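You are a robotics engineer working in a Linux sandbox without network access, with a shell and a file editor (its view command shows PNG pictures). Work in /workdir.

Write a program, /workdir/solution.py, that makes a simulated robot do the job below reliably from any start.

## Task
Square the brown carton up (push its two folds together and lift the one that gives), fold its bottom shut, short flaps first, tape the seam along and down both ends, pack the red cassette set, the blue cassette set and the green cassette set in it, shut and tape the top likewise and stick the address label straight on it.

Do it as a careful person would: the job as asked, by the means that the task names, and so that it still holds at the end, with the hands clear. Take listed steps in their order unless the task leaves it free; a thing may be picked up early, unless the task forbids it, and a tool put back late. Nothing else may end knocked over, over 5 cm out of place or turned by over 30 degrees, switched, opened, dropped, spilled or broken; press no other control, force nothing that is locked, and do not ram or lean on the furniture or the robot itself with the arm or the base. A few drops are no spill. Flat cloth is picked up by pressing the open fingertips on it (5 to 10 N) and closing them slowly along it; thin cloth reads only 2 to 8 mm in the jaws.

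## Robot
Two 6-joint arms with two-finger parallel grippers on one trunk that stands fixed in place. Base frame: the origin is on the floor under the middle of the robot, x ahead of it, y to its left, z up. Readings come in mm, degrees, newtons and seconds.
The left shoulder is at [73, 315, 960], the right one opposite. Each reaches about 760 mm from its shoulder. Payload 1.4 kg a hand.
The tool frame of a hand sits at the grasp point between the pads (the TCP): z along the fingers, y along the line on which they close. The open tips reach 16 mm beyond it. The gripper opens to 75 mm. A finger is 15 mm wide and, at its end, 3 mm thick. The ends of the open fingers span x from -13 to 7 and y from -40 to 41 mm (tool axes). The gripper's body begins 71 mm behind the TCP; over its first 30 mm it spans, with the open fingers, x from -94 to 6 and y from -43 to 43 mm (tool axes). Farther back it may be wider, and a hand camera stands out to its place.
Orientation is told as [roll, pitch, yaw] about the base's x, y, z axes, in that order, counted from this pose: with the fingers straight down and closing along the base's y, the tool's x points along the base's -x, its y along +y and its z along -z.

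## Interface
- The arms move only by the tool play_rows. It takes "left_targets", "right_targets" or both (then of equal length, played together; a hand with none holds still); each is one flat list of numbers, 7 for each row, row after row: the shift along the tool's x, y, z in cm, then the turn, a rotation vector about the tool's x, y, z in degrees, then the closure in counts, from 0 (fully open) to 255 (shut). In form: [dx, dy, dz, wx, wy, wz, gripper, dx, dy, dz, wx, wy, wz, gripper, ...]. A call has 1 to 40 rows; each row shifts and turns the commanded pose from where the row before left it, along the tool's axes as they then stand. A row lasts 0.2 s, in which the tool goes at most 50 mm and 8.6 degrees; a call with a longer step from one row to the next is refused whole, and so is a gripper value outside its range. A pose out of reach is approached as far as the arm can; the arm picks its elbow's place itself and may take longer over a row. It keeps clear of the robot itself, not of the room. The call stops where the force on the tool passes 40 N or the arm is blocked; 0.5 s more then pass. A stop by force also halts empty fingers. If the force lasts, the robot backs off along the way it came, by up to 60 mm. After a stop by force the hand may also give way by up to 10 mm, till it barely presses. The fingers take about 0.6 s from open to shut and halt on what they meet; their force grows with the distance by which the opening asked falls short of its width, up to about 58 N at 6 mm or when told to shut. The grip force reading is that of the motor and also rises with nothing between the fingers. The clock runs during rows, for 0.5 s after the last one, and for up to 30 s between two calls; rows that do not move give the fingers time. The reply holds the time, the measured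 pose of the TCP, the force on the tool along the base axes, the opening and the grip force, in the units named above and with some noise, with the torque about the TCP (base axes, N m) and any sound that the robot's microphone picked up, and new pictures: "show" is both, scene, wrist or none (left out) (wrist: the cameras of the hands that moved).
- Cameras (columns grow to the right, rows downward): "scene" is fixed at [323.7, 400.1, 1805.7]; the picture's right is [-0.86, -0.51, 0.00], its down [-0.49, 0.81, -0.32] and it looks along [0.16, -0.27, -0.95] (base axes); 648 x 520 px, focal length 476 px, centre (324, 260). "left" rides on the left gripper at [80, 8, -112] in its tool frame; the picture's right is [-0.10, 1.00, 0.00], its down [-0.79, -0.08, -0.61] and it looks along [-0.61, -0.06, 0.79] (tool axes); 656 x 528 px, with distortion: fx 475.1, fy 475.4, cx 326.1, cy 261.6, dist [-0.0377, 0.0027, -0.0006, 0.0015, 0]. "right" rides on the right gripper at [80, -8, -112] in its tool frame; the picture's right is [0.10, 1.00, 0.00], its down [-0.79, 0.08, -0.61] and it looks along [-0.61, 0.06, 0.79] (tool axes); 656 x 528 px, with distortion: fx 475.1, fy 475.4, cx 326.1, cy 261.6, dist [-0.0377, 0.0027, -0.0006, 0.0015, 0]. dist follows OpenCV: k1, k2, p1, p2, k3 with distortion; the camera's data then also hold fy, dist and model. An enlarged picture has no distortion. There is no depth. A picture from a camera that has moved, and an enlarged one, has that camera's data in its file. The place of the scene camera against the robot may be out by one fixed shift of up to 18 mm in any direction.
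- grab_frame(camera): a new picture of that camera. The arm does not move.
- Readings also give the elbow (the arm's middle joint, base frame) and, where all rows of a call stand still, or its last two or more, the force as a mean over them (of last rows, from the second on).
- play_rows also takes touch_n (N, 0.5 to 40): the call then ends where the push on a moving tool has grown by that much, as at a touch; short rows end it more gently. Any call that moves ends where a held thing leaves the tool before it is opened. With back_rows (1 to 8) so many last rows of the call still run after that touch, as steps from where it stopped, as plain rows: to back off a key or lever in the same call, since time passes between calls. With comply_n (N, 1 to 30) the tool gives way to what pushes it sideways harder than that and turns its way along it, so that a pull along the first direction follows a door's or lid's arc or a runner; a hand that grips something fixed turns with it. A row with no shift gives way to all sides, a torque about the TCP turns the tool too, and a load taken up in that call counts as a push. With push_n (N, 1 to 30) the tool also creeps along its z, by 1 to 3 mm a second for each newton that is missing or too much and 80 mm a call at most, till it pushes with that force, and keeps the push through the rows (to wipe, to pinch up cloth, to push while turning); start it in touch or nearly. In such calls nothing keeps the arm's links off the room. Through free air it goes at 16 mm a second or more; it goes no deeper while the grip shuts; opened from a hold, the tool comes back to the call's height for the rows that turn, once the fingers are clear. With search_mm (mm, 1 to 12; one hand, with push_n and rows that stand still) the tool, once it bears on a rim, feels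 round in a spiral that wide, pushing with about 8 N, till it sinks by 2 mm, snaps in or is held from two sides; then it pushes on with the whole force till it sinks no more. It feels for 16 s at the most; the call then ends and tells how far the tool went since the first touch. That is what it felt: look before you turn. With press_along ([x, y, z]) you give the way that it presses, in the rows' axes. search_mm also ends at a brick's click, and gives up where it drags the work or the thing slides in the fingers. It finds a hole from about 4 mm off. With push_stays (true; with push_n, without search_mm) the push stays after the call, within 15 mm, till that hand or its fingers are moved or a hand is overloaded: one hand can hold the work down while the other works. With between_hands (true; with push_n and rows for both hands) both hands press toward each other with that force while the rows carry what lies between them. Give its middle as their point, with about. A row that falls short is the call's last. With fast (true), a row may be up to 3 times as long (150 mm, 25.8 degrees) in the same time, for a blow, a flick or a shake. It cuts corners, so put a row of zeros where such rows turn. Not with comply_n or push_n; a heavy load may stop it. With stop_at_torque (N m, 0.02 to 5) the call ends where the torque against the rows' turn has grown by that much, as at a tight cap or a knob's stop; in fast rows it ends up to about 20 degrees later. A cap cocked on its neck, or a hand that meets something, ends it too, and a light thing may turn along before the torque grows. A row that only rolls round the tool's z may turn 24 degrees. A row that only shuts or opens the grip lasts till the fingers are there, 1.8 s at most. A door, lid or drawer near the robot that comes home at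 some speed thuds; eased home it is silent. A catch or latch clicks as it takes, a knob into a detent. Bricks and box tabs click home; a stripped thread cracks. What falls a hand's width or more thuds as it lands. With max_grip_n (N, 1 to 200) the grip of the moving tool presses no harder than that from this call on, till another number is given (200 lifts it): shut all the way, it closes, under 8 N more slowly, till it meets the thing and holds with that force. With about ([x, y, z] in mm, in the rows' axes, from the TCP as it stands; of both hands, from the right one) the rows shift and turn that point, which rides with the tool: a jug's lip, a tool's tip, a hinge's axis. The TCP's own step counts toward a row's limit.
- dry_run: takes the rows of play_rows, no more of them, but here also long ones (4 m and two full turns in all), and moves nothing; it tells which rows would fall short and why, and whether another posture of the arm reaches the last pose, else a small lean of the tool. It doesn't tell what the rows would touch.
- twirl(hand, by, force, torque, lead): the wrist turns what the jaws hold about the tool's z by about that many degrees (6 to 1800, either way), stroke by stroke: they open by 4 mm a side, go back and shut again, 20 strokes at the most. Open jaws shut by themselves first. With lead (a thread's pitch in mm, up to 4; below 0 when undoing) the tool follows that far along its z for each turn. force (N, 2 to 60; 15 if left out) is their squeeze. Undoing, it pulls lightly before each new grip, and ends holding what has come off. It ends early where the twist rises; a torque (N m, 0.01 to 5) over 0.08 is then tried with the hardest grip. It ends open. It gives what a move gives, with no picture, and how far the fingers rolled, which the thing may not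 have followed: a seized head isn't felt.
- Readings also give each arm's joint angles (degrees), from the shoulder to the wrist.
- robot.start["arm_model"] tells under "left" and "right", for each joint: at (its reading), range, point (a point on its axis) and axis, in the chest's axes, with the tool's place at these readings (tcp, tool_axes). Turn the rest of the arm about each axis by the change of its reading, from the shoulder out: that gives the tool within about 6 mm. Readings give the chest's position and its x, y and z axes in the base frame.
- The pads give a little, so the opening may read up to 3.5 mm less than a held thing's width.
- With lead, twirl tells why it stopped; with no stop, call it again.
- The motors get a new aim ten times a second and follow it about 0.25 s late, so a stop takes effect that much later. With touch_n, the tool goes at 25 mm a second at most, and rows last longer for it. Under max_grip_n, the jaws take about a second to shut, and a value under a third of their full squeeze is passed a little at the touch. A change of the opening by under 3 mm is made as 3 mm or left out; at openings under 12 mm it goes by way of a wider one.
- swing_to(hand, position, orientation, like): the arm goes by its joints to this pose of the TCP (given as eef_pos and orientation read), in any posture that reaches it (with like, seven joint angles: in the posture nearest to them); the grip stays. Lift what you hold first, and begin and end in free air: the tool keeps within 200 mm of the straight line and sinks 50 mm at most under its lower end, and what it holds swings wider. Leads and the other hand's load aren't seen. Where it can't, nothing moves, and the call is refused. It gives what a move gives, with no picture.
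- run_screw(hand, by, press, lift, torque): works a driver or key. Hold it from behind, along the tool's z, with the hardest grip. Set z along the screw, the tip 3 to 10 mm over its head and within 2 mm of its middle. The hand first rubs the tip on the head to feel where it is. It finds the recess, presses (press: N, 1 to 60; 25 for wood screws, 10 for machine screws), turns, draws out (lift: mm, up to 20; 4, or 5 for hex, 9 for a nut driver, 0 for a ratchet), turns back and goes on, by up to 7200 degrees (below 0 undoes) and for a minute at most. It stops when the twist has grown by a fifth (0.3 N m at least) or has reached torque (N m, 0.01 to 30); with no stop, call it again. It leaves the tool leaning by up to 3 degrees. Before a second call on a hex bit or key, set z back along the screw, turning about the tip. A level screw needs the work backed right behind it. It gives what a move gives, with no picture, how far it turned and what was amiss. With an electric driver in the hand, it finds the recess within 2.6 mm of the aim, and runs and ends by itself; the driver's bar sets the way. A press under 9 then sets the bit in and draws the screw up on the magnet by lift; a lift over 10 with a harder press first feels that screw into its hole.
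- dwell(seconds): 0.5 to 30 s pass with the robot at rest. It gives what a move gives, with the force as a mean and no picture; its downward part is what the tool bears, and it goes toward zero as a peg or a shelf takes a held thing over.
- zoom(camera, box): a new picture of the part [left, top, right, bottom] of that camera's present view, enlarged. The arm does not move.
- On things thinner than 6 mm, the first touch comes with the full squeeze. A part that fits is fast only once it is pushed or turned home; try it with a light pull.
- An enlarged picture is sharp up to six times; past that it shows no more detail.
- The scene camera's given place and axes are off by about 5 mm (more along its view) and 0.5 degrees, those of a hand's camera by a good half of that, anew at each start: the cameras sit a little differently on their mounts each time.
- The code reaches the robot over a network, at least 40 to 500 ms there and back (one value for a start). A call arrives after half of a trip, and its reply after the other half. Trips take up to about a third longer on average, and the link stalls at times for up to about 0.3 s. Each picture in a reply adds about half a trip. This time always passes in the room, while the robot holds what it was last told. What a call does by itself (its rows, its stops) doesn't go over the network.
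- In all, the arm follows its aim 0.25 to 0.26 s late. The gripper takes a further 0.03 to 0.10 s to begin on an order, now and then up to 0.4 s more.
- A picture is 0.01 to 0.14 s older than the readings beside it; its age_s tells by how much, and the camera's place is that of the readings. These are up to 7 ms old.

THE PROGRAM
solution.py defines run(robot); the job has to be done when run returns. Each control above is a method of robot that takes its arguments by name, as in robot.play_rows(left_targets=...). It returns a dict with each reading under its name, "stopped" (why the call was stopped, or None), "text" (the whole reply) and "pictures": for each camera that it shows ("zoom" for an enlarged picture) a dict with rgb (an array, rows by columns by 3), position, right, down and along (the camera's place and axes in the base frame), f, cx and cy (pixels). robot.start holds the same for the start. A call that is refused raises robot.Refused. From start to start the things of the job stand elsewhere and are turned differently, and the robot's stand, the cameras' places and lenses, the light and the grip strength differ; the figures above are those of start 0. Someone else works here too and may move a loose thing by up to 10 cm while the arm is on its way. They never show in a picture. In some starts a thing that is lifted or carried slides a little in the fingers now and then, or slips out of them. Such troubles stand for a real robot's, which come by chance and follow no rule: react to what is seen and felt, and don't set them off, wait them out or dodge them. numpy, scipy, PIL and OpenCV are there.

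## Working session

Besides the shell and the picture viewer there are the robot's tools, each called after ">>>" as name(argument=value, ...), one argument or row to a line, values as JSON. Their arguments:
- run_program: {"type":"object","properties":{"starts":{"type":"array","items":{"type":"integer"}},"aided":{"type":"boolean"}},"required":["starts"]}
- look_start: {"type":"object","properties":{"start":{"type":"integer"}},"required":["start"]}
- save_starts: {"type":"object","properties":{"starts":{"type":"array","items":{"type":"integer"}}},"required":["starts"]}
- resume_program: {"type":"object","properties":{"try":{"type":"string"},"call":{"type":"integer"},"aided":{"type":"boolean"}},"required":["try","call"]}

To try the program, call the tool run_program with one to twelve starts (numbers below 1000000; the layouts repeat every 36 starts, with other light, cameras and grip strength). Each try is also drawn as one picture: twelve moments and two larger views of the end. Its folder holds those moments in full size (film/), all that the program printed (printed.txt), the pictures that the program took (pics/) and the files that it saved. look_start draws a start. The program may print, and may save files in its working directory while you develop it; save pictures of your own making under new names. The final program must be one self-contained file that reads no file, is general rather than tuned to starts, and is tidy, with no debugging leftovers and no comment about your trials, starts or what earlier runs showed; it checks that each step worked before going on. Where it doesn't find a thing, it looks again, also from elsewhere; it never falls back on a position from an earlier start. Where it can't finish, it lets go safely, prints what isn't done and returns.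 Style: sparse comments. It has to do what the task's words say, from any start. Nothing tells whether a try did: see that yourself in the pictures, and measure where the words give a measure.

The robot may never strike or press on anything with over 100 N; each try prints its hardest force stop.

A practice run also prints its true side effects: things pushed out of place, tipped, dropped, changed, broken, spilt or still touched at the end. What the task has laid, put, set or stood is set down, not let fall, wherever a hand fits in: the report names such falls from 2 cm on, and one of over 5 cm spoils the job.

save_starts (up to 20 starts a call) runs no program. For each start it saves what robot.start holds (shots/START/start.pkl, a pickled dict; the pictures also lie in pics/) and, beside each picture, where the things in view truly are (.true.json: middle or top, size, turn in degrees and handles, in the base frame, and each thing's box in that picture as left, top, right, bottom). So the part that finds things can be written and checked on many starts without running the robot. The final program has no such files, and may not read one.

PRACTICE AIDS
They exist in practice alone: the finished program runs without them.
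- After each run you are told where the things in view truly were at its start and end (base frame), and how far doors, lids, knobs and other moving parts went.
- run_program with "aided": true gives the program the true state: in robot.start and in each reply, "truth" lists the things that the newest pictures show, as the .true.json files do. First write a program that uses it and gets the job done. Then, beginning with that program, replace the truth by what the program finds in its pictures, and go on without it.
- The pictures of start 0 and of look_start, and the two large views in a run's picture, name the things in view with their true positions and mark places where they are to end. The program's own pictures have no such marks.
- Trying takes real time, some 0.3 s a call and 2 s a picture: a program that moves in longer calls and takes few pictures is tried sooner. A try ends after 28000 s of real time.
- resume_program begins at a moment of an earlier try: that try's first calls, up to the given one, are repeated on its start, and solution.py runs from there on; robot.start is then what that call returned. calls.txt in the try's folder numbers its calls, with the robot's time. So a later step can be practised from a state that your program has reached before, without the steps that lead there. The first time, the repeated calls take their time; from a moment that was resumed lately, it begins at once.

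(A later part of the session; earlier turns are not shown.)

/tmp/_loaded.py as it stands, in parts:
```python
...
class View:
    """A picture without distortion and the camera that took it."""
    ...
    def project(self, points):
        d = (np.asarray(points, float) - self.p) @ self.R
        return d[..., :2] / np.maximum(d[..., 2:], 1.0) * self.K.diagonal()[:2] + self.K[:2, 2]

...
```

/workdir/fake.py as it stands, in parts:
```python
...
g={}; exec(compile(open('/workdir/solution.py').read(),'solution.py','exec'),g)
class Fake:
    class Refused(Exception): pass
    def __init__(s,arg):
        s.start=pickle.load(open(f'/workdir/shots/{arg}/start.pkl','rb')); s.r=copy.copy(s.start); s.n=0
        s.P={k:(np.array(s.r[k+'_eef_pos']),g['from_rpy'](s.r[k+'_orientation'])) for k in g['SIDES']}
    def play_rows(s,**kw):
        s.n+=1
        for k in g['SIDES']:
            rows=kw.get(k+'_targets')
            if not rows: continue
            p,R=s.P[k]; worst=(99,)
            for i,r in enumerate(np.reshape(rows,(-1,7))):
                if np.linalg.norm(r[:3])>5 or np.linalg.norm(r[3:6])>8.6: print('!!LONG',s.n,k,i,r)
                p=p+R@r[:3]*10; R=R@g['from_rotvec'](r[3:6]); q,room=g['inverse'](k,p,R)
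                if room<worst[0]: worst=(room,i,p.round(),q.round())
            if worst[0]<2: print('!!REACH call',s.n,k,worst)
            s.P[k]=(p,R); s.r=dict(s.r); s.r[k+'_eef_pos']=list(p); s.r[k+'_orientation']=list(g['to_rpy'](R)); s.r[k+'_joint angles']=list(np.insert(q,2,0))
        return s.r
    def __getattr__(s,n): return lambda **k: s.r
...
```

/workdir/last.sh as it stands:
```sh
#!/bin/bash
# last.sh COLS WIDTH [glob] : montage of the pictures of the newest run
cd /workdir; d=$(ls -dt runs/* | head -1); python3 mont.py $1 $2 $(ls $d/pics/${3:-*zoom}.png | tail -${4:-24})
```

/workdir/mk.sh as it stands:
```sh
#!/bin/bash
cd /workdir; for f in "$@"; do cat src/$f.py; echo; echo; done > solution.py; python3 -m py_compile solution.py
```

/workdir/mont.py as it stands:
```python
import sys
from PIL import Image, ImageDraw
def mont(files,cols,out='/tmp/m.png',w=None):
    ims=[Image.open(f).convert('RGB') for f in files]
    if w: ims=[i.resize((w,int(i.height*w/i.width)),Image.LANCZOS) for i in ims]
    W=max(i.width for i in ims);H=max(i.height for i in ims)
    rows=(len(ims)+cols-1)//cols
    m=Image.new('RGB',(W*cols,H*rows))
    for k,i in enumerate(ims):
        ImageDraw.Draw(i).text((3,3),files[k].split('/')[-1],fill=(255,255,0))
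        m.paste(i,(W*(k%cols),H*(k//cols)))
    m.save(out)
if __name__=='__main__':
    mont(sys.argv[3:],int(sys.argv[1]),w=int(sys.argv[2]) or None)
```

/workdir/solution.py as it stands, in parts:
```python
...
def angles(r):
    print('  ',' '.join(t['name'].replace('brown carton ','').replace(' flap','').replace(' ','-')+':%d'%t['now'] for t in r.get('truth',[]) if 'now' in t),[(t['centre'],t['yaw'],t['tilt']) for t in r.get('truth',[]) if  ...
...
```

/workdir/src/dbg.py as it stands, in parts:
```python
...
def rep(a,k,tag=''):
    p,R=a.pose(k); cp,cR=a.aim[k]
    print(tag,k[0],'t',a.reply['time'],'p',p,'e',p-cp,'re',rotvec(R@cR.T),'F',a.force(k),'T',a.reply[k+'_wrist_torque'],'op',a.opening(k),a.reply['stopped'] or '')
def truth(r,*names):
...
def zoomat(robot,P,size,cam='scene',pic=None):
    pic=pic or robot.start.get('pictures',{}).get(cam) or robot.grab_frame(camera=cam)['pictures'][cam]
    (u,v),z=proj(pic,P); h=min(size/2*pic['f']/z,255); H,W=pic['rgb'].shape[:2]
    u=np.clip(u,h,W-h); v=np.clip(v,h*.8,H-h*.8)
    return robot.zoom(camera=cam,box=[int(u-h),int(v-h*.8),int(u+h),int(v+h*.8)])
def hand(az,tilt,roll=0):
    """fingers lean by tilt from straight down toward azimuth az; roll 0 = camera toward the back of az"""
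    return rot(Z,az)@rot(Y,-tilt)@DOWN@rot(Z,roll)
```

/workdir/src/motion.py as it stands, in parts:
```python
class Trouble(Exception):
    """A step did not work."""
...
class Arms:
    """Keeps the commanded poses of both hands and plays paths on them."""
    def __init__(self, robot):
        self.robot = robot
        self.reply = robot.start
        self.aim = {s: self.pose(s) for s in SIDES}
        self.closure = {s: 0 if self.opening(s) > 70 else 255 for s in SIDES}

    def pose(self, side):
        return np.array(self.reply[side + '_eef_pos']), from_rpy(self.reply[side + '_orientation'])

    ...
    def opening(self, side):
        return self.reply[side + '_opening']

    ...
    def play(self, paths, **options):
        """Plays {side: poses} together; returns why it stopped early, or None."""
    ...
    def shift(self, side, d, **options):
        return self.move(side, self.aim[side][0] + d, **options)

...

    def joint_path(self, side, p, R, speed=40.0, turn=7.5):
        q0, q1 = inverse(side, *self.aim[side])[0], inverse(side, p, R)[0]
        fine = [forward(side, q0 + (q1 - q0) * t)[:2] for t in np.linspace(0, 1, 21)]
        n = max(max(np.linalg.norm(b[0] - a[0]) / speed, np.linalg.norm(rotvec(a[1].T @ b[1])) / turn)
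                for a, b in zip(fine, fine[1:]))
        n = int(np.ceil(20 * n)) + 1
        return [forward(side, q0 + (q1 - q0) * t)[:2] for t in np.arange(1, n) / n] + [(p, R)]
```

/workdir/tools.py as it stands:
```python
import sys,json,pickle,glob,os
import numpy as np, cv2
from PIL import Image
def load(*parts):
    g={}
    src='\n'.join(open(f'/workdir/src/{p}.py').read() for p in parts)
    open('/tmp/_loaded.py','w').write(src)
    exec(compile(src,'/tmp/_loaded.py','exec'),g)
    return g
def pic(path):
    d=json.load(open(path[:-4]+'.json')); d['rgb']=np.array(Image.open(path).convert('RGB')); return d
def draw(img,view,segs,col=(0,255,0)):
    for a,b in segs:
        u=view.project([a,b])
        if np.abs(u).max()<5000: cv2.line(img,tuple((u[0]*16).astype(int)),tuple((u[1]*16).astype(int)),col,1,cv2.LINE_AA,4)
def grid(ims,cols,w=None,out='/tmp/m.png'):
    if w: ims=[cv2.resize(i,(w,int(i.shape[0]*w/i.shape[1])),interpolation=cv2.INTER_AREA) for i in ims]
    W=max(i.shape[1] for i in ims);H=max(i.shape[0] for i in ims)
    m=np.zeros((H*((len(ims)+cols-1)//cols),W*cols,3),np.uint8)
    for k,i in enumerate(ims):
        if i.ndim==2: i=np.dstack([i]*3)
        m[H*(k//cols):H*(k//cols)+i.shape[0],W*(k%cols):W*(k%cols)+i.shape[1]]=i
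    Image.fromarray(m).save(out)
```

View /tmp/m.png

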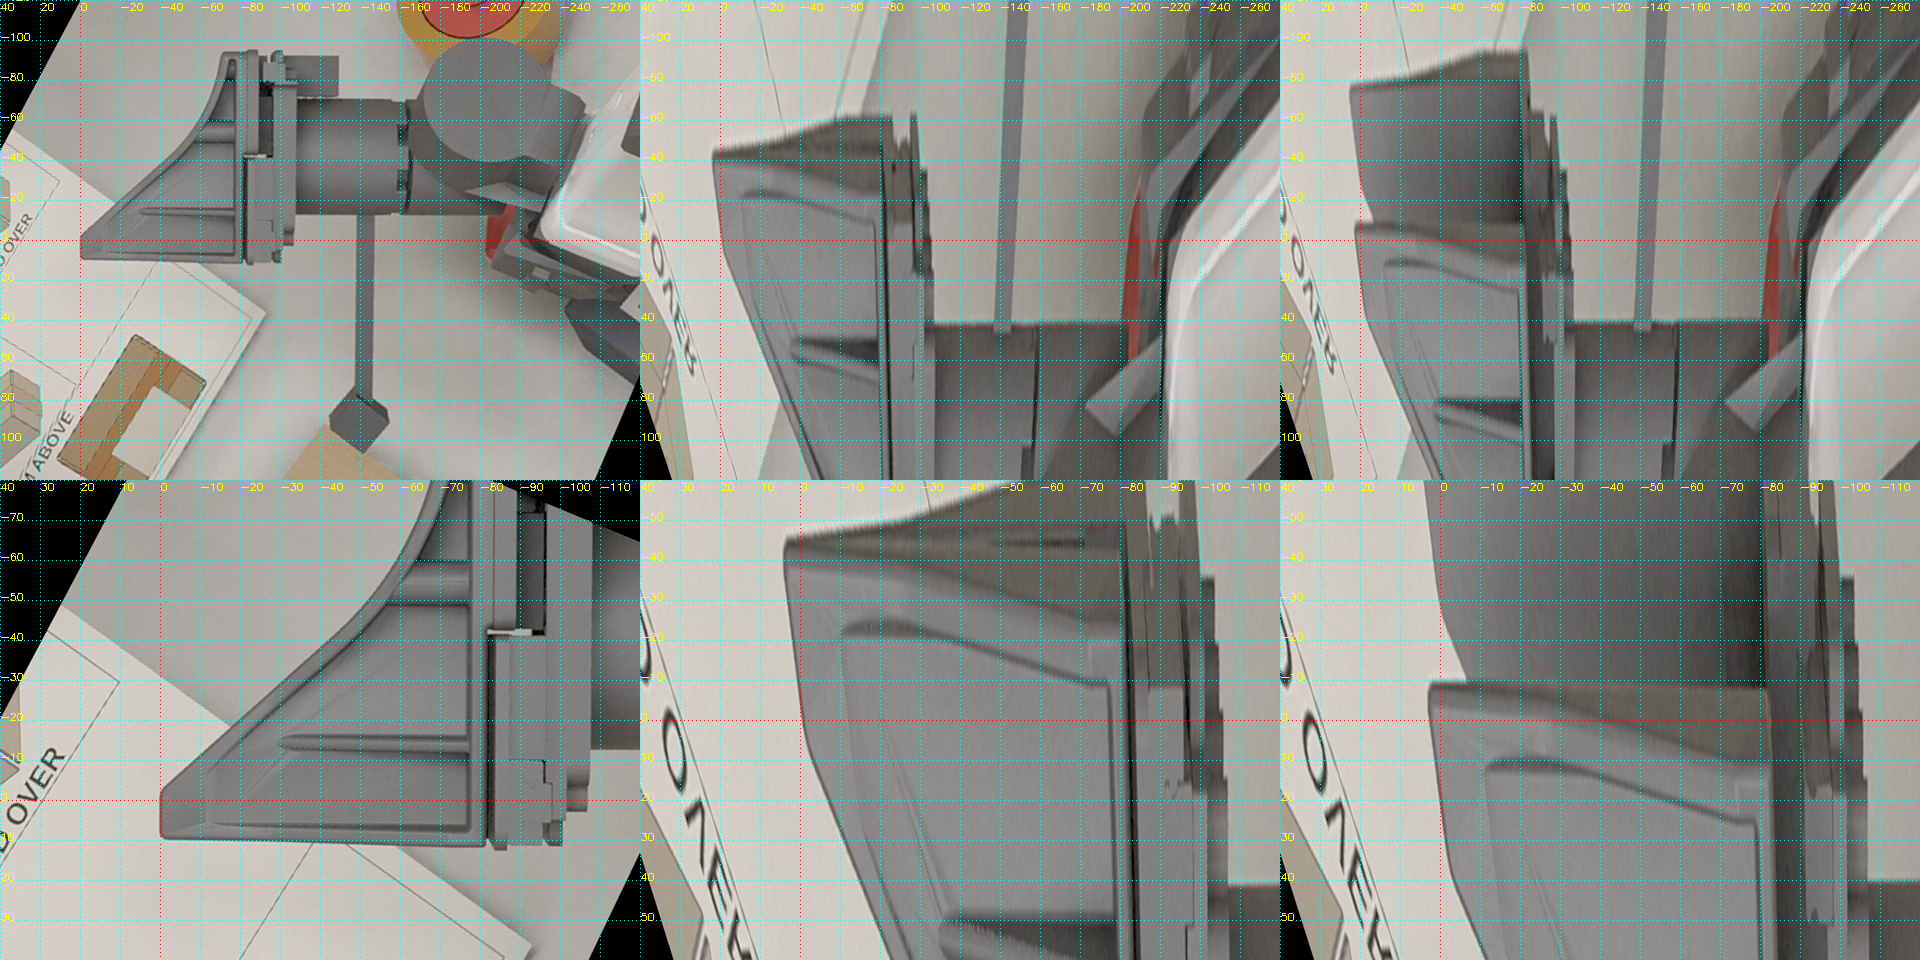

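```bash
cd /workdir
cat > src/kin.py <<'E'
import itertools

import cv2
import numpy as np
from scipy import ndimage
from scipy.optimize import least_squares
from scipy.spatial.transform import Rotation as Rot

X, Y, Z = np.eye(3)
SIDES = ('left', 'right')
OTHER = {'left': 'right', 'right': 'left'}
SIGN = {'left': -1.0, 'right': 1.0}
DOWN = np.diag([-1.0, 1.0, -1.0])
AHEAD = np.array([[0, 0, 1.0], [0, 1, 0], [-1, 0, 0]])
LIMITS = np.array([[-148, 173], [-88, 118], [2, 175], [-88, 88], [2, 178], [-118, 118]], float)
UPPER, FORE, FORE_ANGLE = 264.0, np.hypot(245, 60), np.arctan2(60, 245)
TIP = np.array([0, 0, 16.0])
TABLE = 740.0


def vec(*v):
    return np.array(v, float)


def norm(v):
    return np.linalg.norm(v, axis=-1)


def unit(v):
    return np.asarray(v, float) / norm(v)[..., None]


def sin(deg):
    return np.sin(np.radians(deg))


def cos(deg):
    return np.cos(np.radians(deg))


def heading(deg):
    return vec(cos(deg), sin(deg), 0)


def bearing(v):
    return np.degrees(np.arctan2(v[1], v[0]))


def wrap(deg, period=360.0):
    return (deg + period / 2) % period - period / 2


def rot(axis, deg):
    """Rotation matrix, or a stack of them for an array of angles."""
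    k = np.cross(np.eye(3), unit(axis))
    deg = np.asarray(deg, float)[..., None, None]
    return np.eye(3) + sin(deg) * k + (1 - cos(deg)) * (k @ k)


def rotvec(R):
    return np.degrees(Rot.from_matrix(R).as_rotvec())


def from_rotvec(w):
    return Rot.from_rotvec(np.radians(w)).as_matrix()


def from_rpy(rpy):
    return Rot.from_euler('xyz', rpy, degrees=True).as_matrix() @ DOWN


def frame(z, y):
    """Tool axes with the fingers along z, closing as nearly as can be along y."""
    z = unit(z)
    y = unit(y - z * (z @ y))
    return np.column_stack([np.cross(y, z), y, z])


def forward(side, q):
    """TCP, tool axes and the (origin, axes) of upper arm, forearm and wrist, for one or many postures."""
    s, q = SIGN[side], np.moveaxis(np.asarray(q, float), -1, 0)
    R0 = rot(Z, s * q[0])
    shoulder = vec(60, -300 * s, 960) + R0 @ vec(20, 0, 0)
    R1 = R0 @ rot(Y, q[1])
    elbow = shoulder + R1 @ vec(0, 0, UPPER)
    R2 = R1 @ rot(Y, q[2] - 90)
    wrist = elbow + R2 @ vec(245, 0, 60)
    R3 = R2 @ rot(Y, q[3])
    R5 = R3 @ rot(Z, -s * (q[4] - 90)) @ rot(X, s * q[5])
    tcp = wrist + R3 @ vec(74, 0, 0) + R5 @ vec(166.3, 0, -44)
    return tcp, R5 @ AHEAD, ((shoulder, R1), (elbow, R2), (wrist, R3))


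def inverse(side, p, R):
    """Joint angles for one or many poses, and the degrees left to the nearest limit."""
    s = SIGN[side]
    x, y, z = np.moveaxis(p - R @ vec(44, 0, 166.3) - vec(60, -300 * s, 960), -1, 0)
    azimuth = np.degrees(np.arctan2(y, x))
    M = rot(Z, -azimuth) @ R @ AHEAD.T
    pitch = wrap(np.degrees(np.arctan2(-M[..., 2, 0], M[..., 0, 0])) - 60) + 60
    yaw = np.degrees(np.arcsin(np.clip(M[..., 1, 0], -1, 1)))
    M = rot(Z, -yaw) @ rot(Y, -pitch) @ M
    roll = np.degrees(np.arctan2(M[..., 2, 1], M[..., 1, 1]))
    r, h = np.hypot(x, y) - 20 - 74 * cos(pitch), z + 74 * sin(pitch)
    d = np.hypot(r, h)
    bend = np.arccos(np.clip((d * d - UPPER ** 2 - FORE ** 2) / (2 * UPPER * FORE), -1, 1))
    lean = np.degrees(np.arctan2(r, h) - np.arctan2(FORE * np.sin(bend), UPPER + FORE * np.cos(bend)))
    elbow = np.degrees(bend + FORE_ANGLE)
    q = np.stack([s * azimuth, lean, elbow, pitch - lean - elbow + 90, 90 - s * yaw, s * roll], -1)
    room = np.minimum(q - LIMITS[:, 0], LIMITS[:, 1] - q).min(-1)
    return q, np.minimum(room, (UPPER + FORE - d) / 2)
E
cat > src/space.py <<'E'
# Balls (x, y, z, radius) that cover the arm's links, the hand and one finger.
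LINK_BALLS = (
    np.array([(0, 0, z, 42) for z in (70, 135, 200, 264)], float),
    np.array([(x, 0, 60, r) for x, r in ((40, 40), (90, 34), (140, 32), (190, 34), (245, 44))], float),
    np.array([(40, 0, 0, 34), (74, 0, 38, 34), (74, 0, 62, 32)], float))
HAND_BALLS = np.array([(x, y, -78, 14) for x in (-83, -57, -31, -5) for y in (-31, 0, 31)]
                      + [(-85, 0, -102, 14), (-44, 0, -112, 30), (-44, 0, -140, 30), (-44, 0, -168, 34)]
                      + [(x, 0, -126, 9) for x in (5, 25, 45, 65)] + [(88, 0, -123, 21)], float)
FINGER_BALLS = np.array([(1, 1, 12, 4), (2, 2, -3, 4), (-16, 2, -3, 4), (0, 5, -25, 6), (-16, 5, -25, 6),
                         (-34, 5, -25, 6), (-3, 10, -50, 10), (-27, 10, -50, 10), (-52, 10, -50, 10),
                         (-84, 10, -61, 10)], float)


class Block:
    """A box with its middle, its axes and its full size."""

    def __init__(self, middle, axes, size):
        self.middle, self.size = np.array(middle, float), np.array(size, float)
        self.axes = rot(Z, axes) if np.isscalar(axes) else axes

    def distance(self, points):
        d = np.abs((points - self.middle) @ self.axes) - self.size / 2
        return norm(np.maximum(d, 0)) + np.minimum(d.max(-1), 0)


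def place_balls(balls, p, R):
    centres = p[..., None, :] + balls[:, :3] @ np.swapaxes(R, -1, -2)
    return np.concatenate([centres, np.broadcast_to(balls[:, 3:], centres.shape[:-1] + (1,))], -1)


def arm_balls(side, q, width, load=None, tips=True):
    """Balls round the arm in postures q; without tips the finger ends are left out."""
    p, R, links = forward(side, q)
    finger = FINGER_BALLS[0 if tips else 3:] + vec(0, width / 2, 0, 0)
    hand = [HAND_BALLS, finger, finger * vec(1, -1, 1, 1)] + ([] if load is None else [load])
    parts = [place_balls(b, *link) for b, link in zip(LINK_BALLS, links)]
    return np.concatenate(parts + [place_balls(np.concatenate(hand), p, R)], -2)


def gap(balls, blocks):
    """The least distance between the balls and the blocks."""
    least = np.full(balls.shape[:-2], 1e3)
    for block in blocks:
        least = np.minimum(least, (block.distance(balls[..., :3]) - balls[..., 3]).min(-1))
    return least


def gap_between(a, b):
    d = norm(a[..., :, None, :3] - b[..., None, :, :3])
    return (d - a[..., :, None, 3] - b[..., None, :, 3]).min((-1, -2))


TABLE_TOP = Block((600, 0, TABLE - 50), 0, (1200, 2400, 100))
ROBOT_BODY = [Block((0, 0, 895), 0, (300, 860, 50)), Block((-60, 0, 1300), 0, (110, 110, 800))]
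E
python3 - <<'E'
from tools import *
globals().update(load('kin','space','cam'))
q=np.random.default_rng(0).uniform([-60,0,40,-60,30,-100],[60,60,150,60,150,100],(5,6))
for s in SIDES:
    p,R,_=forward(s,q); print(np.abs(inverse(s,p,R)[0]-q).max())
ims=[]
for n in (33,28,2):
    st=pickle.load(open(f'shots/{n}/start.pkl','rb')); v=View(st['pictures']['scene']); im=v.rgb.copy()
    for s in SIDES:
        b=arm_balls(s,np.delete(st[s+'_joint angles'],2),75)
        for c in b:
            u=v.project(c[:3]); cv2.circle(im,tuple(u.astype(int)),int(c[3]*v.K[0,0]/((c[:3]-v.p)@v.R[:,2])),(0,255,0),1)
    for B in ROBOT_BODY:
        C=lambda *k: B.middle+B.size/2*k
        draw(im,v,[(C(a,-1,1),C(a,1,1)) for a in(1,-1)]+[(C(-1,a,1),C(1,a,1)) for a in(1,-1)]+[(C(a,b,1),C(a,b,-1)) for a in(1,-1) for b in (1,-1)],(255,0,0))
    ims.append(im)
grid(ims,3)
E
```

```text
4.263256414560601e-14
4.263256414560601e-14
```

View /tmp/m.png

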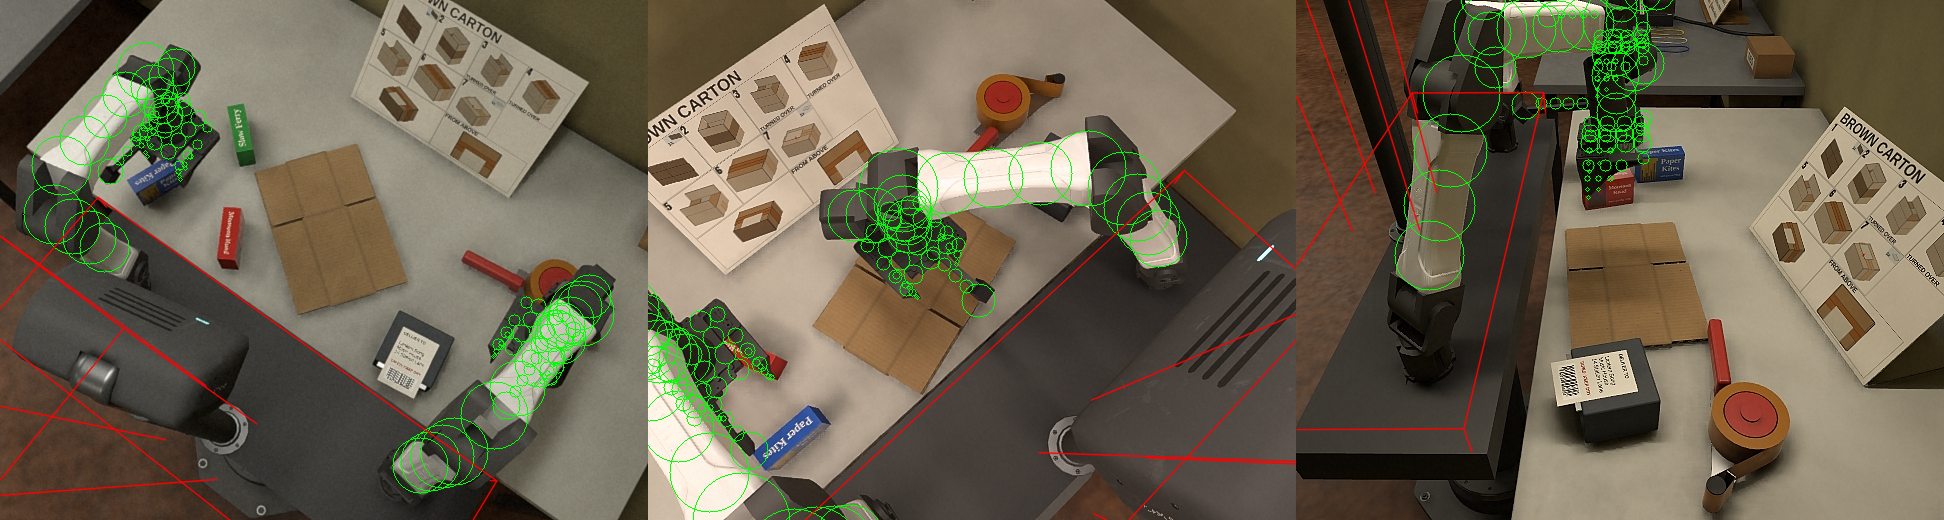

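```bash
cd /workdir; python3 - <<'E'
s=open('src/space.py').read()
s=s[:s.index('ROBOT_BODY')]+'''ROBOT_BODY = [Block((0, 0, 870), 0, (330, 900, 50)), Block((0, 0, 1200), 0, (70, 70, 700)),
              Block((0, 0, 1620), 0, (260, 420, 220))]


def hand(azimuth, tilt, roll=0.0):
    """Tool axes: fingers lean from straight down toward azimuth, then the hand rolls about them."""
    return rot(Z, azimuth) @ rot(Y, -np.asarray(tilt, float)) @ DOWN @ rot(Z, roll)


def hands(azimuths, tilts, rolls):
    return hand(*np.array(list(itertools.product(azimuths, tilts, rolls)), float).T)
'''
open('src/space.py','w').write(s)
s=open('src/motion.py').read()
s=s[:s.index('    def joint_path')]+'''    def posture(self, side):
        return inverse(side, *self.aim[side])[0]

    def width(self, side):
        return max(self.opening(side), 75 * (1 - self.closure[side] / 255))

    def balls(self, side):
        return arm_balls(side, self.posture(side), self.width(side), self.load[side])

    def clearance(self, side, q, blocks, other=True):
        balls = arm_balls(side, q, self.width(side), self.load[side])
        clear = np.minimum(gap(balls, blocks), gap(balls[..., 4:, :], ROBOT_BODY))
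        return np.minimum(clear, gap_between(balls, self.balls(OTHER[side])) - 5) if other else clear

    def route(self, side, goal, blocks, margin=25.0):
        """Postures from here to the goal between which the joints can turn evenly without a knock."""
        start = self.posture(side)
        ends = np.clip(self.clearance(side, np.array([start, goal]), blocks) - 3, -50, margin)
        tcp = forward(side, np.array([start, goal]))[0]

        def free(a, b):
            q = np.linspace(a, b, int(np.abs(a - b).max() / 2.5) + 2)
            p = forward(side, q)[0]
            need = np.minimum(margin, (ends + 0.2 * norm(p[:, None] - tcp)).min(-1))
            return (self.clearance(side, q, blocks) >= need).all()

        if free(start, goal):
            return [start, goal]
        trees = [[start]], [[goal]]
        for pose, tree in zip((self.aim[side], forward(side, goal)), trees):
            for d in (Z * 60, Z * 150, pose[1][:, 2] * -80, pose[1][:, 2] * -80 + Z * 80):
                q, room = inverse(side, pose[0] + d, pose[1])
                if room > 1 and free(tree[0][0], q):
                    tree.append([tree[0][0], q])
        pairs = sorted(itertools.product(*trees), key=lambda t: len(t[0]) + len(t[1]))
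        for a, b in pairs:
            if free(a[-1], b[-1]):
                return a + b[::-1]
        for attempt in range(400):
            q = (start + goal) / 2 + vec(0, -20, -10, 0, 0, 0) + self.random.normal(0, 12 + attempt / 10, 6)
            q = np.clip(q, LIMITS[:, 0] + 8, LIMITS[:, 1] - 8)
            q[2] = max(q[2], 35)
            if self.clearance(side, q, blocks) < margin or norm(inverse(side, *forward(side, q)[:2])[0] - q) > 1:
                continue
            reached = []
            for tree in trees:
                branch = next((b for b in tree[:12] if free(b[-1], q)), None)
                if branch is not None:
                    reached.append(branch)
                    tree.append(branch + [q])
            if len(reached) == 2:
                return reached[0] + [q] + reached[1][::-1]
        raise Trouble(f'no free way for the {side} arm')

    def travel_path(self, side, p, R, blocks, speed=42.0, turn=7.5, margin=25.0):
        goal, room = inverse(side, np.array(p, float), R)
        if room < 0:
            raise Trouble(f'a place is out of reach of the {side} arm')
        stops = self.route(side, goal, blocks, margin)
        q = np.concatenate([np.linspace(a, b, 60) for a, b in zip(stops, stops[1:])])
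        ps, Rs, _ = forward(side, q)
        cost = np.maximum.reduce([norm(np.diff(ps, axis=0)) / speed, np.abs(np.diff(q, axis=0)).max(-1) / 12,
                                  norm(rotvec(np.swapaxes(Rs[:-1], 1, 2) @ Rs[1:])) / turn])
        cost = np.concatenate([[0], np.cumsum(cost + 1e-6)])
        at = np.linspace(0, cost[-1], int(cost[-1]) + 2)[1:]
        at = np.insert(at, -1, at[-1] - 0.3 * at[0])
        return list(zip(*forward(side, np.column_stack([np.interp(at, cost, j) for j in q.T]))[:2]))

    def travel(self, side, p, R, blocks, speed=42.0, turn=7.5, margin=25.0, **options):
        return self.play({side: self.travel_path(side, p, R, blocks, speed, turn, margin)}, **options)

    def score(self, side, p, R, width, blocks, touched=(), other=True, load=None):
        """How good paths (last but one axis of p) are: joint room and clearance, capped where ample."""
        q, room = inverse(side, p, R)
        score = np.minimum(room.min(-1), 15) - 30 * (np.abs(np.diff(q, axis=-2)) > 120).any((-1, -2))
        for part in np.array_split(np.flatnonzero(score > 0), 1 + room.size // 400):
            balls = arm_balls(side, q[part], width, load)
            clear = np.minimum(gap(balls, blocks), gap(balls[..., 4:, :], ROBOT_BODY))
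            clear = np.minimum(clear, gap(arm_balls(side, q[part], width, tips=False), touched) + 6)
            if other:
                clear = np.minimum(clear, gap_between(balls, self.balls(OTHER[side])) - 8)
            score[part] = np.minimum(score[part], clear.min(-1) * 0.75)
        return score
'''
s=s.replace("for s in SIDES}\n\n    def pose","for s in SIDES}\n        self.load = {s: None for s in SIDES}\n        self.random = np.random.default_rng(0)\n\n    def pose")
open('src/motion.py','w').write(s)
s=open('src/dbg.py').read()
s=s[:s.index('def hand(')]+'''
def true_blocks(things):
    return [Block(t['centre'],t['yaw'],t['size']) for t in things if t['name'] in('cassette set','label feeder','red tape gun','leaflet')]
'''
s=s.replace("a.reply['stopped'] or ''","(a.reply['stopped'] or '')[:70]")
open('src/dbg.py','w').write(s)
E
cat > src/x1.py <<'E'
OB=[Block((382,279,776),-84,(112,37,72)),Block((552,309,776),20,(112,37,72)),Block((572,446,776),102,(112,37,72)),Block((400,-304,777),-113,(120,140,76)),Block((620,-345,769),-100,(307,125,58)),Block((830,0,873),-90,(420,193,265))]
def tube(c,u,t):
    v=np.cross(Z,u); w=u*cos(t)+Z*sin(t)
    A=np.column_stack([w,v,np.cross(w,v)]); B=np.column_stack([u,v,Z])
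    return [Block(c-u*100+w*70+Z*3,A,(140,240,4)),Block(c+u*100+w*70+Z*3,A,(140,240,4)),Block(c+w*140+Z*6,B,(200,240,4))]
def run(robot):
    a=Arms(robot)
    c=vec(490,52,740); u=heading(-92); v=np.cross(Z,u)
    Rs=hands(range(-180,180,15),range(0,65,5),range(-180,180,15))
    def pick(side,tips,touched,bonus):
        p=np.array(tips)[None]-(Rs@TIP)[:,None]
        sc=a.score(side,p,Rs[:,None],0,OB,touched+[TABLE_TOP],other=False)
        i=np.argmax(sc+bonus); print(side,sc[i],Rs[i].T.round(2)); return Rs[i]
    RL=pick('left',[c-u*102+Z*2,c-u*115+Z*60],tube(c,u,115),3*(Rs[:,:,2]@u))
    RR=pick('right',[c+u*255+Z*2,c+u*100+Z*145,c+u*50+Z*135],[],-8*(Rs[:,:,2]@u)+4*abs(Rs[:,:,1]@u))
    pl=c-u*112-RL@TIP; pr=c+u*252-RR@TIP
    a.closure={s:255 for s in SIDES}
    for s,p,R in(('left',pl,RL),('right',pr,RR)):
        a.travel(s,p+Z*50,R,OB+[TABLE_TOP]); a.shift(s,-Z*35,speed=15)
        a.shift(s,-Z*30,touch_n=4,speed=3); rep(a,s); a.shift(s,Z*2.5)
    a.shift('left',u*10,speed=3,rest=2); rep(a,'left')
    a.shift('right',-u*30,speed=2,touch_n=8); rep(a,'right'); rep(a,'left')
    r=zoomat(robot,c+u*70+Z*60,600); angles(r)
    p0=a.aim['right'][0]
    arc=lambda t: p0+u*140*(cos(t)-1)+Z*140*sin(t)
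    t0=0
    for t1 in (10,30,60,90,110):
        a.play({'right':[(arc(t)-u*2,RR) for t in np.arange(t0+2.5,t1+1,2.5)]+[(arc(t1)-u*2,RR)]*2}); t0=t1
        rep(a,'right'); rep(a,'left')
        r=zoomat(robot,c+u*70+Z*60,600); angles(r)
    a.play({'right':[(arc(t)+u*2+Z*3,RR) for t in np.arange(110,60,-2.5)]}); a.shift('right',u*40+Z*60)
    r=zoomat(robot,c+u*70+Z*60,600); angles(r)
    robot.dwell(seconds=10)
    r=zoomat(robot,c+u*70+Z*60,600); angles(r)
E
./mk.sh kin space motion dbg x1; time python3 fake.py 25
```

```text
left -0.07368665191063428 [[ 0.5 -0.6  0.6]
 [-0.9 -0.3  0.3]
 [ 0.  -0.7 -0.7]]
right 14.617666606013467 [[-0.9 -0.  -0.5]
 [ 0.   1.  -0.1]
 [ 0.5 -0.1 -0.9]]
!!REACH call 1 left (np.float64(1.8853878176012273), 20, array([494., 175., 801.]), array([ -3.,  50.,  94.,  39.,  45., 116.]))Traceback (most recent call last):
  File "/workdir/fake.py", line 25, in <module>
    g['run'](Fake(sys.argv[1]))
    ~~~~~~~~^^^^^^^^^^^^^^^^^^^
  File "solution.py", line 384, in run
    a.travel(s,p+Z*50,R,OB+[TABLE_TOP]); a.shift(s,-Z*35,speed=15)
    ~~~~~~~~^^^^^^^^^^^^^^^^^^^^^^^^^^^
  File "solution.py", line 327, in travel
    return self.play({side: self.travel_path(side, p, R, blocks, speed, turn, margin)}, **options)
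           ~~~~~~~~~^^^^^^^^^^^^^^^^^^^^^^^^^^^^^^^^^^^^^^^^^^^^^^^^^^^^^^^^^^^^^^^^^^^^^^^^^^^^^^
  File "solution.py", line 238, in play
    self.reply = self.robot.play_rows(**targets, **options)
                 ~~~~~~~~~~~~~~~~~~~~^^^^^^^^^^^^^^^^^^^^^^
  File "/workdir/fake.py", line 21, in play_rows
    s.P[k]=(p,R); s.r=dict(s.r); s.r[k+'_eef_pos']=list(p); s.r[k+'_orientation']=list(g['to_rpy'](R)); s.r[k+'_joint angles']=list(np.insert(q,2,0))
                                                                                       ~^^^^^^^^^^
KeyError: 'to_rpy'

real	0m5.555s
user	0m5.492s
sys	0m0.212s
```

```bash
cd /workdir; sed -i "s/^class Fake:/g['to_rpy']=lambda R: g['Rot'].from_matrix(R@g['DOWN']).as_euler('xyz',degrees=True)\nclass Fake:/" fake.py; sed -i 's/tube(c,u,115)/tube(c,u,103)/' src/x1.py; ./mk.sh kin space motion dbg x1; python3 fake.py 25
```

```text
left 7.302032081515658 [[-1.  -0.2  0.2]
 [-0.3  0.7 -0.6]
 [ 0.  -0.6 -0.8]]
right 14.617666606013467 [[-0.9 -0.  -0.5]
 [ 0.   1.  -0.1]
 [ 0.5 -0.1 -0.9]]
```

>>> run_program(
  starts=[25],
  aided=true,
)

```text
start 25: the program crashed; ended at 36 s after 22 calls; force stops 0; side effects: none; picture: runs/010_start25/film.png
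truly, at the start (base frame, mm): brown carton middle [490.0, 52.0, 742.0], turned -92.0 degrees; cassette set middle [382.0, 279.0, 776.0], turned -84.0 degrees; brown carton inside top [448.0, 54.0, 813.0], turned -92.0 degrees; cassette set middle [552.0, 309.0, 776.0], turned 20.0 degrees; cassette set middle [572.0, 446.0, 776.0], turned 102.0 degrees; address label middle [381.0, -296.0, 815.0], turned -113.0 degrees; brown carton back bottom flap middle [401.0, -85.0, 751.0], turned to 0.0 degrees (shut 90.0, open 0.0); brown carton right bottom flap middle [403.0, -115.0, 744.0], turned to -0.0 degrees (shut 90.0, open 0.0); brown carton front bottom flap middle [406.0, 55.0, 742.0], turned to 0.0 degrees (shut 90.0, open 0.0); brown carton left bottom flap middle [411.0, 85.0, 748.0], turned to 0.0 degrees (shut 90.0, open 0.0); brown carton back wall middle [484.0, -88.0, 751.0], turned to 178.0 degrees (shut 90.0, open 0.0); brown carton left wall middle [491.0, 82.0, 748.0], turned to 2.0 degrees (shut 90.0, open 0.0); label feeder middle [405.0, -306.0, 777.0], turned -113.0 degrees; brown carton back top flap middle [568.0, -91.0, 751.0], turned to 0.0 degrees (shut 90.0, open 0.0); brown carton front top flap middle [573.0, 49.0, 742.0], turned to 0.0 degrees (shut 90.0, open 0.0); brown carton left top flap middle [571.0, 79.0, 748.0], turned to 0.0 degrees (shut 90.0, open 0.0)
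truly, at the end (base frame, mm): brown carton middle [486.0, 72.0, 742.0], turned -96.0 degrees; cassette set middle [382.0, 279.0, 776.0], turned -84.0 degrees; cassette set middle [552.0, 311.0, 776.0], turned 18.0 degrees; cassette set middle [572.0, 446.0, 776.0], turned 102.0 degrees; address label middle [381.0, -296.0, 815.0], turned -113.0 degrees; brown carton left wall middle [489.0, 102.0, 748.0], turned to 2.0 degrees (shut 90.0, open 0.0); brown carton left bottom flap middle [409.0, 110.0, 748.0], turned to 0.3 degrees (shut 90.0, open 0.0); brown carton left top flap middle [568.0, 94.0, 748.0], turned to 0.3 degrees (shut 90.0, open 0.0); brown carton front bottom flap middle [402.0, 80.0, 742.0], turned to 0.1 degrees (shut 90.0, open 0.0); brown carton front top flap middle [569.0, 63.0, 742.0], turned to 0.0 degrees (shut 90.0, open 0.0); brown carton back wall middle [472.0, -67.0, 751.0], turned to 178.0 degrees (shut 90.0, open 0.0); brown carton back bottom flap middle [388.0, -59.0, 750.0], turned to 0.4 degrees (shut 90.0, open 0.0); brown carton back top flap middle [555.0, -76.0, 750.0], turned to 0.5 degrees (shut 90.0, open 0.0); label feeder middle [405.0, -306.0, 777.0], turned -113.0 degrees; red tape gun middle [589.0, -357.0, 769.0], turned -79.0 degrees; leaflet middle [884.0, 165.0, 873.0], turned -94.0 degrees
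truly, parts that move: brown carton back bottom flap turns from 90 (shut) to 0 (open) degrees: 0 at the start, 0 to 0.5 on the way, 0.4 at the end; brown carton right bottom flap turns from 90 (shut) to 0 (open) degrees: -0 at the start, -0.1 to -0 on the way, 0 at the end; brown carton front bottom flap turns from 90 (shut) to 0 (open) degrees: 0 at the start, -0.1 to 0.1 on the way, 0.1 at the end; brown carton left bottom flap turns from 90 (shut) to 0 (open) degrees: 0 at the start, 0 to 0.3 on the way, 0.3 at the end; brown carton back wall turns from 90 (shut) to 0 (open) degrees: 178 at the start, 177.7 to 178 on the way, 178 at the end; brown carton left wall turns from 90 (shut) to 0 (open) degrees: 2 at the start, 2 to 2.3 on the way, 2 at the end; brown carton back top flap turns from 90 (shut) to 0 (open) degrees: 0 at the start, 0 to 0.5 on the way, 0.5 at the end; brown carton front top flap turns from 90 (shut) to 0 (open) degrees: 0 at the start, -0.2 to 0 on the way, 0 at the end
 3.  -2.4] re [ 0.2  0.  -0. ] F [0.9 4.3 2.5] T [0.01, -0.02, -0.07] op 0.0 
   left-wall:2 back-wall:178 right-bottom:0 left-bottom:0 right-top:0 left-top:0 back-bottom:0 back-top:0 front-bottom:0 front-top:0 [([488.0, 60.0, 762.0], -93.0, 11)]
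 r t 28.9 p [ 465.5 -148.9  882.7] e [-11.4 -53.7   6.5] re [-14.1   2.3  -0.4] F [ -2.6 -16.3   5.2] T [-0.11, -0.01, 0.01] op 0.0 
 l t 28.9 p [491.5 167.2 754.2] e [-0.8  4.5 -2.6] re [ 0.3 -0.2 -0.4] F [1.  5.5 3.2] T [-0.01, -0.11, -0.1] op 0.0 
   right-wall:2 left-wall:2 back-wall:178 right-bottom:0 left-bottom:0 left-top:0 right-top:0 back-bottom:0 front-bottom:0 back-top:0 [([487.0, 66.0, 780.0], -94.0, 22)]
 r t 32.5 p [ 460.6 -120.8  919.5] e [-18.7 -95.6  24.5] re [-25.7   4.2   1.4] F [ -2.8 -24.2  13.2] T [-0.22, 0.12, 0.0] op 0.0 
 l t 32.5 p [491.8 170.3 754. ] e [-0.5  7.6 -2.8] re [ 1.1 -0.8 -0.7] F [0.3 8.3 4.9] T [-0.05, -0.14, -0.2] op 0.0 
   right-wall:2 left-wall:2 back-wall:177 right-bottom:0 left-bottom:0 left-top:0 right-top:0 back-bottom:0 front-bottom:0 back-top:0 [([486.0, 76.0, 791.0], -95.0, 29)]
 r t 35.3 p [ 456.5 -112.6  938.9] e [0. 0. 0.] re [0. 0. 0.] F [ -2.9 -31.6  18.6] T [-0.04, 0.01, 0.02] op 0.0 stopped in row 10 (right hand): the arm was blocked; the commanded pos
 l t 35.3 p [494.1 183.2 754.1] e [ 1.8 20.5 -2.7] re [ 3.6 -1.8 -1.2] F [-0.8 18.1 12.4] T [0.02, -0.07, 0.06] op 0.0 stopped in row 10 (right hand): the arm was blocked; the commanded pos
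   left-wall:2 left-bottom:0 left-top:0 front-bottom:0 front-top:0 back-wall:178 back-bottom:0 right-bottom:0 back-top:0 [([486.0, 72.0, 742.0], -96.0, 0)]
Traceback (most recent call last):
  File "solution.py", line 396, in run
    a.play({'right':[(arc(t)+u*2+Z*3,RR) for t in np.arange(110,60,-2.5)]}); a.shift('right',u*40+Z*60)
    ~~~~~~^^^^^^^^^^^^^^^^^^^^^^^^^^^^^^^^^^^^^^^^^^^^^^^^^^^^^^^^^^^^^^^^^
  File "solution.py", line 238, in play
    self.reply = self.robot.play_rows(**targets, **options)
                 ~~~~~~~~~~~~~~~~~~~~^^^^^^^^^^^^^^^^^^^^^^
Refused: row 1 steps farther than a row can; nothing moved
```

```bash
cd /workdir; head -12 runs/010_start25/printed.txt | tail -7| cut -c1-170; ./last.sh 3 600 '*zoom' 6; python3 -c "
import json
for t in json.load(open('shots/0/pics/000_right.true.json'))['things']:
    if 'pivot' in t: print(t['name'],t['centre'],t['pivot'])"
```

```text
 [ 0.5 -0.1 -0.9]]
 l t 7.6 p [492.6 172.7 754.3] e [0. 0. 0.] re [0. 0. 0.] F [1.4 0.  0.3] T [-0.02, 0.01, 0.0] op 0.0 stopped in row 8 (left hand): the force on the tool changed by as mu
 r t 14.3 p [ 473.3 -197.1  752.5] e [0. 0. 0.] re [0. 0. 0.] F [-0.2 -0.2  4. ] T [0.01, 0.01, -0.01] op 0.0 stopped in row 8 (right hand): the force on the tool changed
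 l t 16.9 p [491.4 165.3 754.6] e [-0.9  2.6 -2.2] re [0.1 0.1 0.1] F [2.2 2.4 1.7] T [0.08, -0.04, -0.01] op 0.0 
 r t 20.6 p [ 471.6 -182.9  754.9] e [ -2.7 -15.8  -0.1] re [-4.   0.6 -0.2] F [-0.9 -6.1  1.3] T [0.0, -0.01, 0.04] op 0.0 
 l t 20.6 p [491.2 164.9 754.5] e [-1.1  2.2 -2.3] re [ 0.1  0.1 -0. ] F [1.7 3.6 1.2] T [-0.04, -0.02, -0.04] op 0.0 
   left-wall:2 back-wall:178 right-bottom:0 left-bottom:0 left-top:0 back-bottom:0 back-top:0 front-bottom:0 front-top:0 [([489.0, 57.0, 742.0], -93.0, 0)]
brown carton back bottom flap [431.0, -40.0, 751.0] [467.0, -40.0, 751.0]
brown carton right bottom flap [435.0, -70.0, 744.0] [471.0, -70.0, 744.0]
brown carton front bottom flap [431.0, 100.0, 742.0] [467.0, 100.0, 742.0]
brown carton left bottom flap [435.0, 130.0, 748.0] [471.0, 130.0, 748.0]
brown carton back wall [515.0, -40.0, 751.0] [515.0, -140.0, 749.0]
brown carton left wall [515.0, 130.0, 748.0] [515.0, 60.0, 749.0]
brown carton back top flap [599.0, -40.0, 751.0] [563.0, -40.0, 751.0]
brown carton front top flap [599.0, 100.0, 742.0] [563.0, 100.0, 742.0]
brown carton left top flap [595.0, 130.0, 748.0] [559.0, 130.0, 748.0]
```

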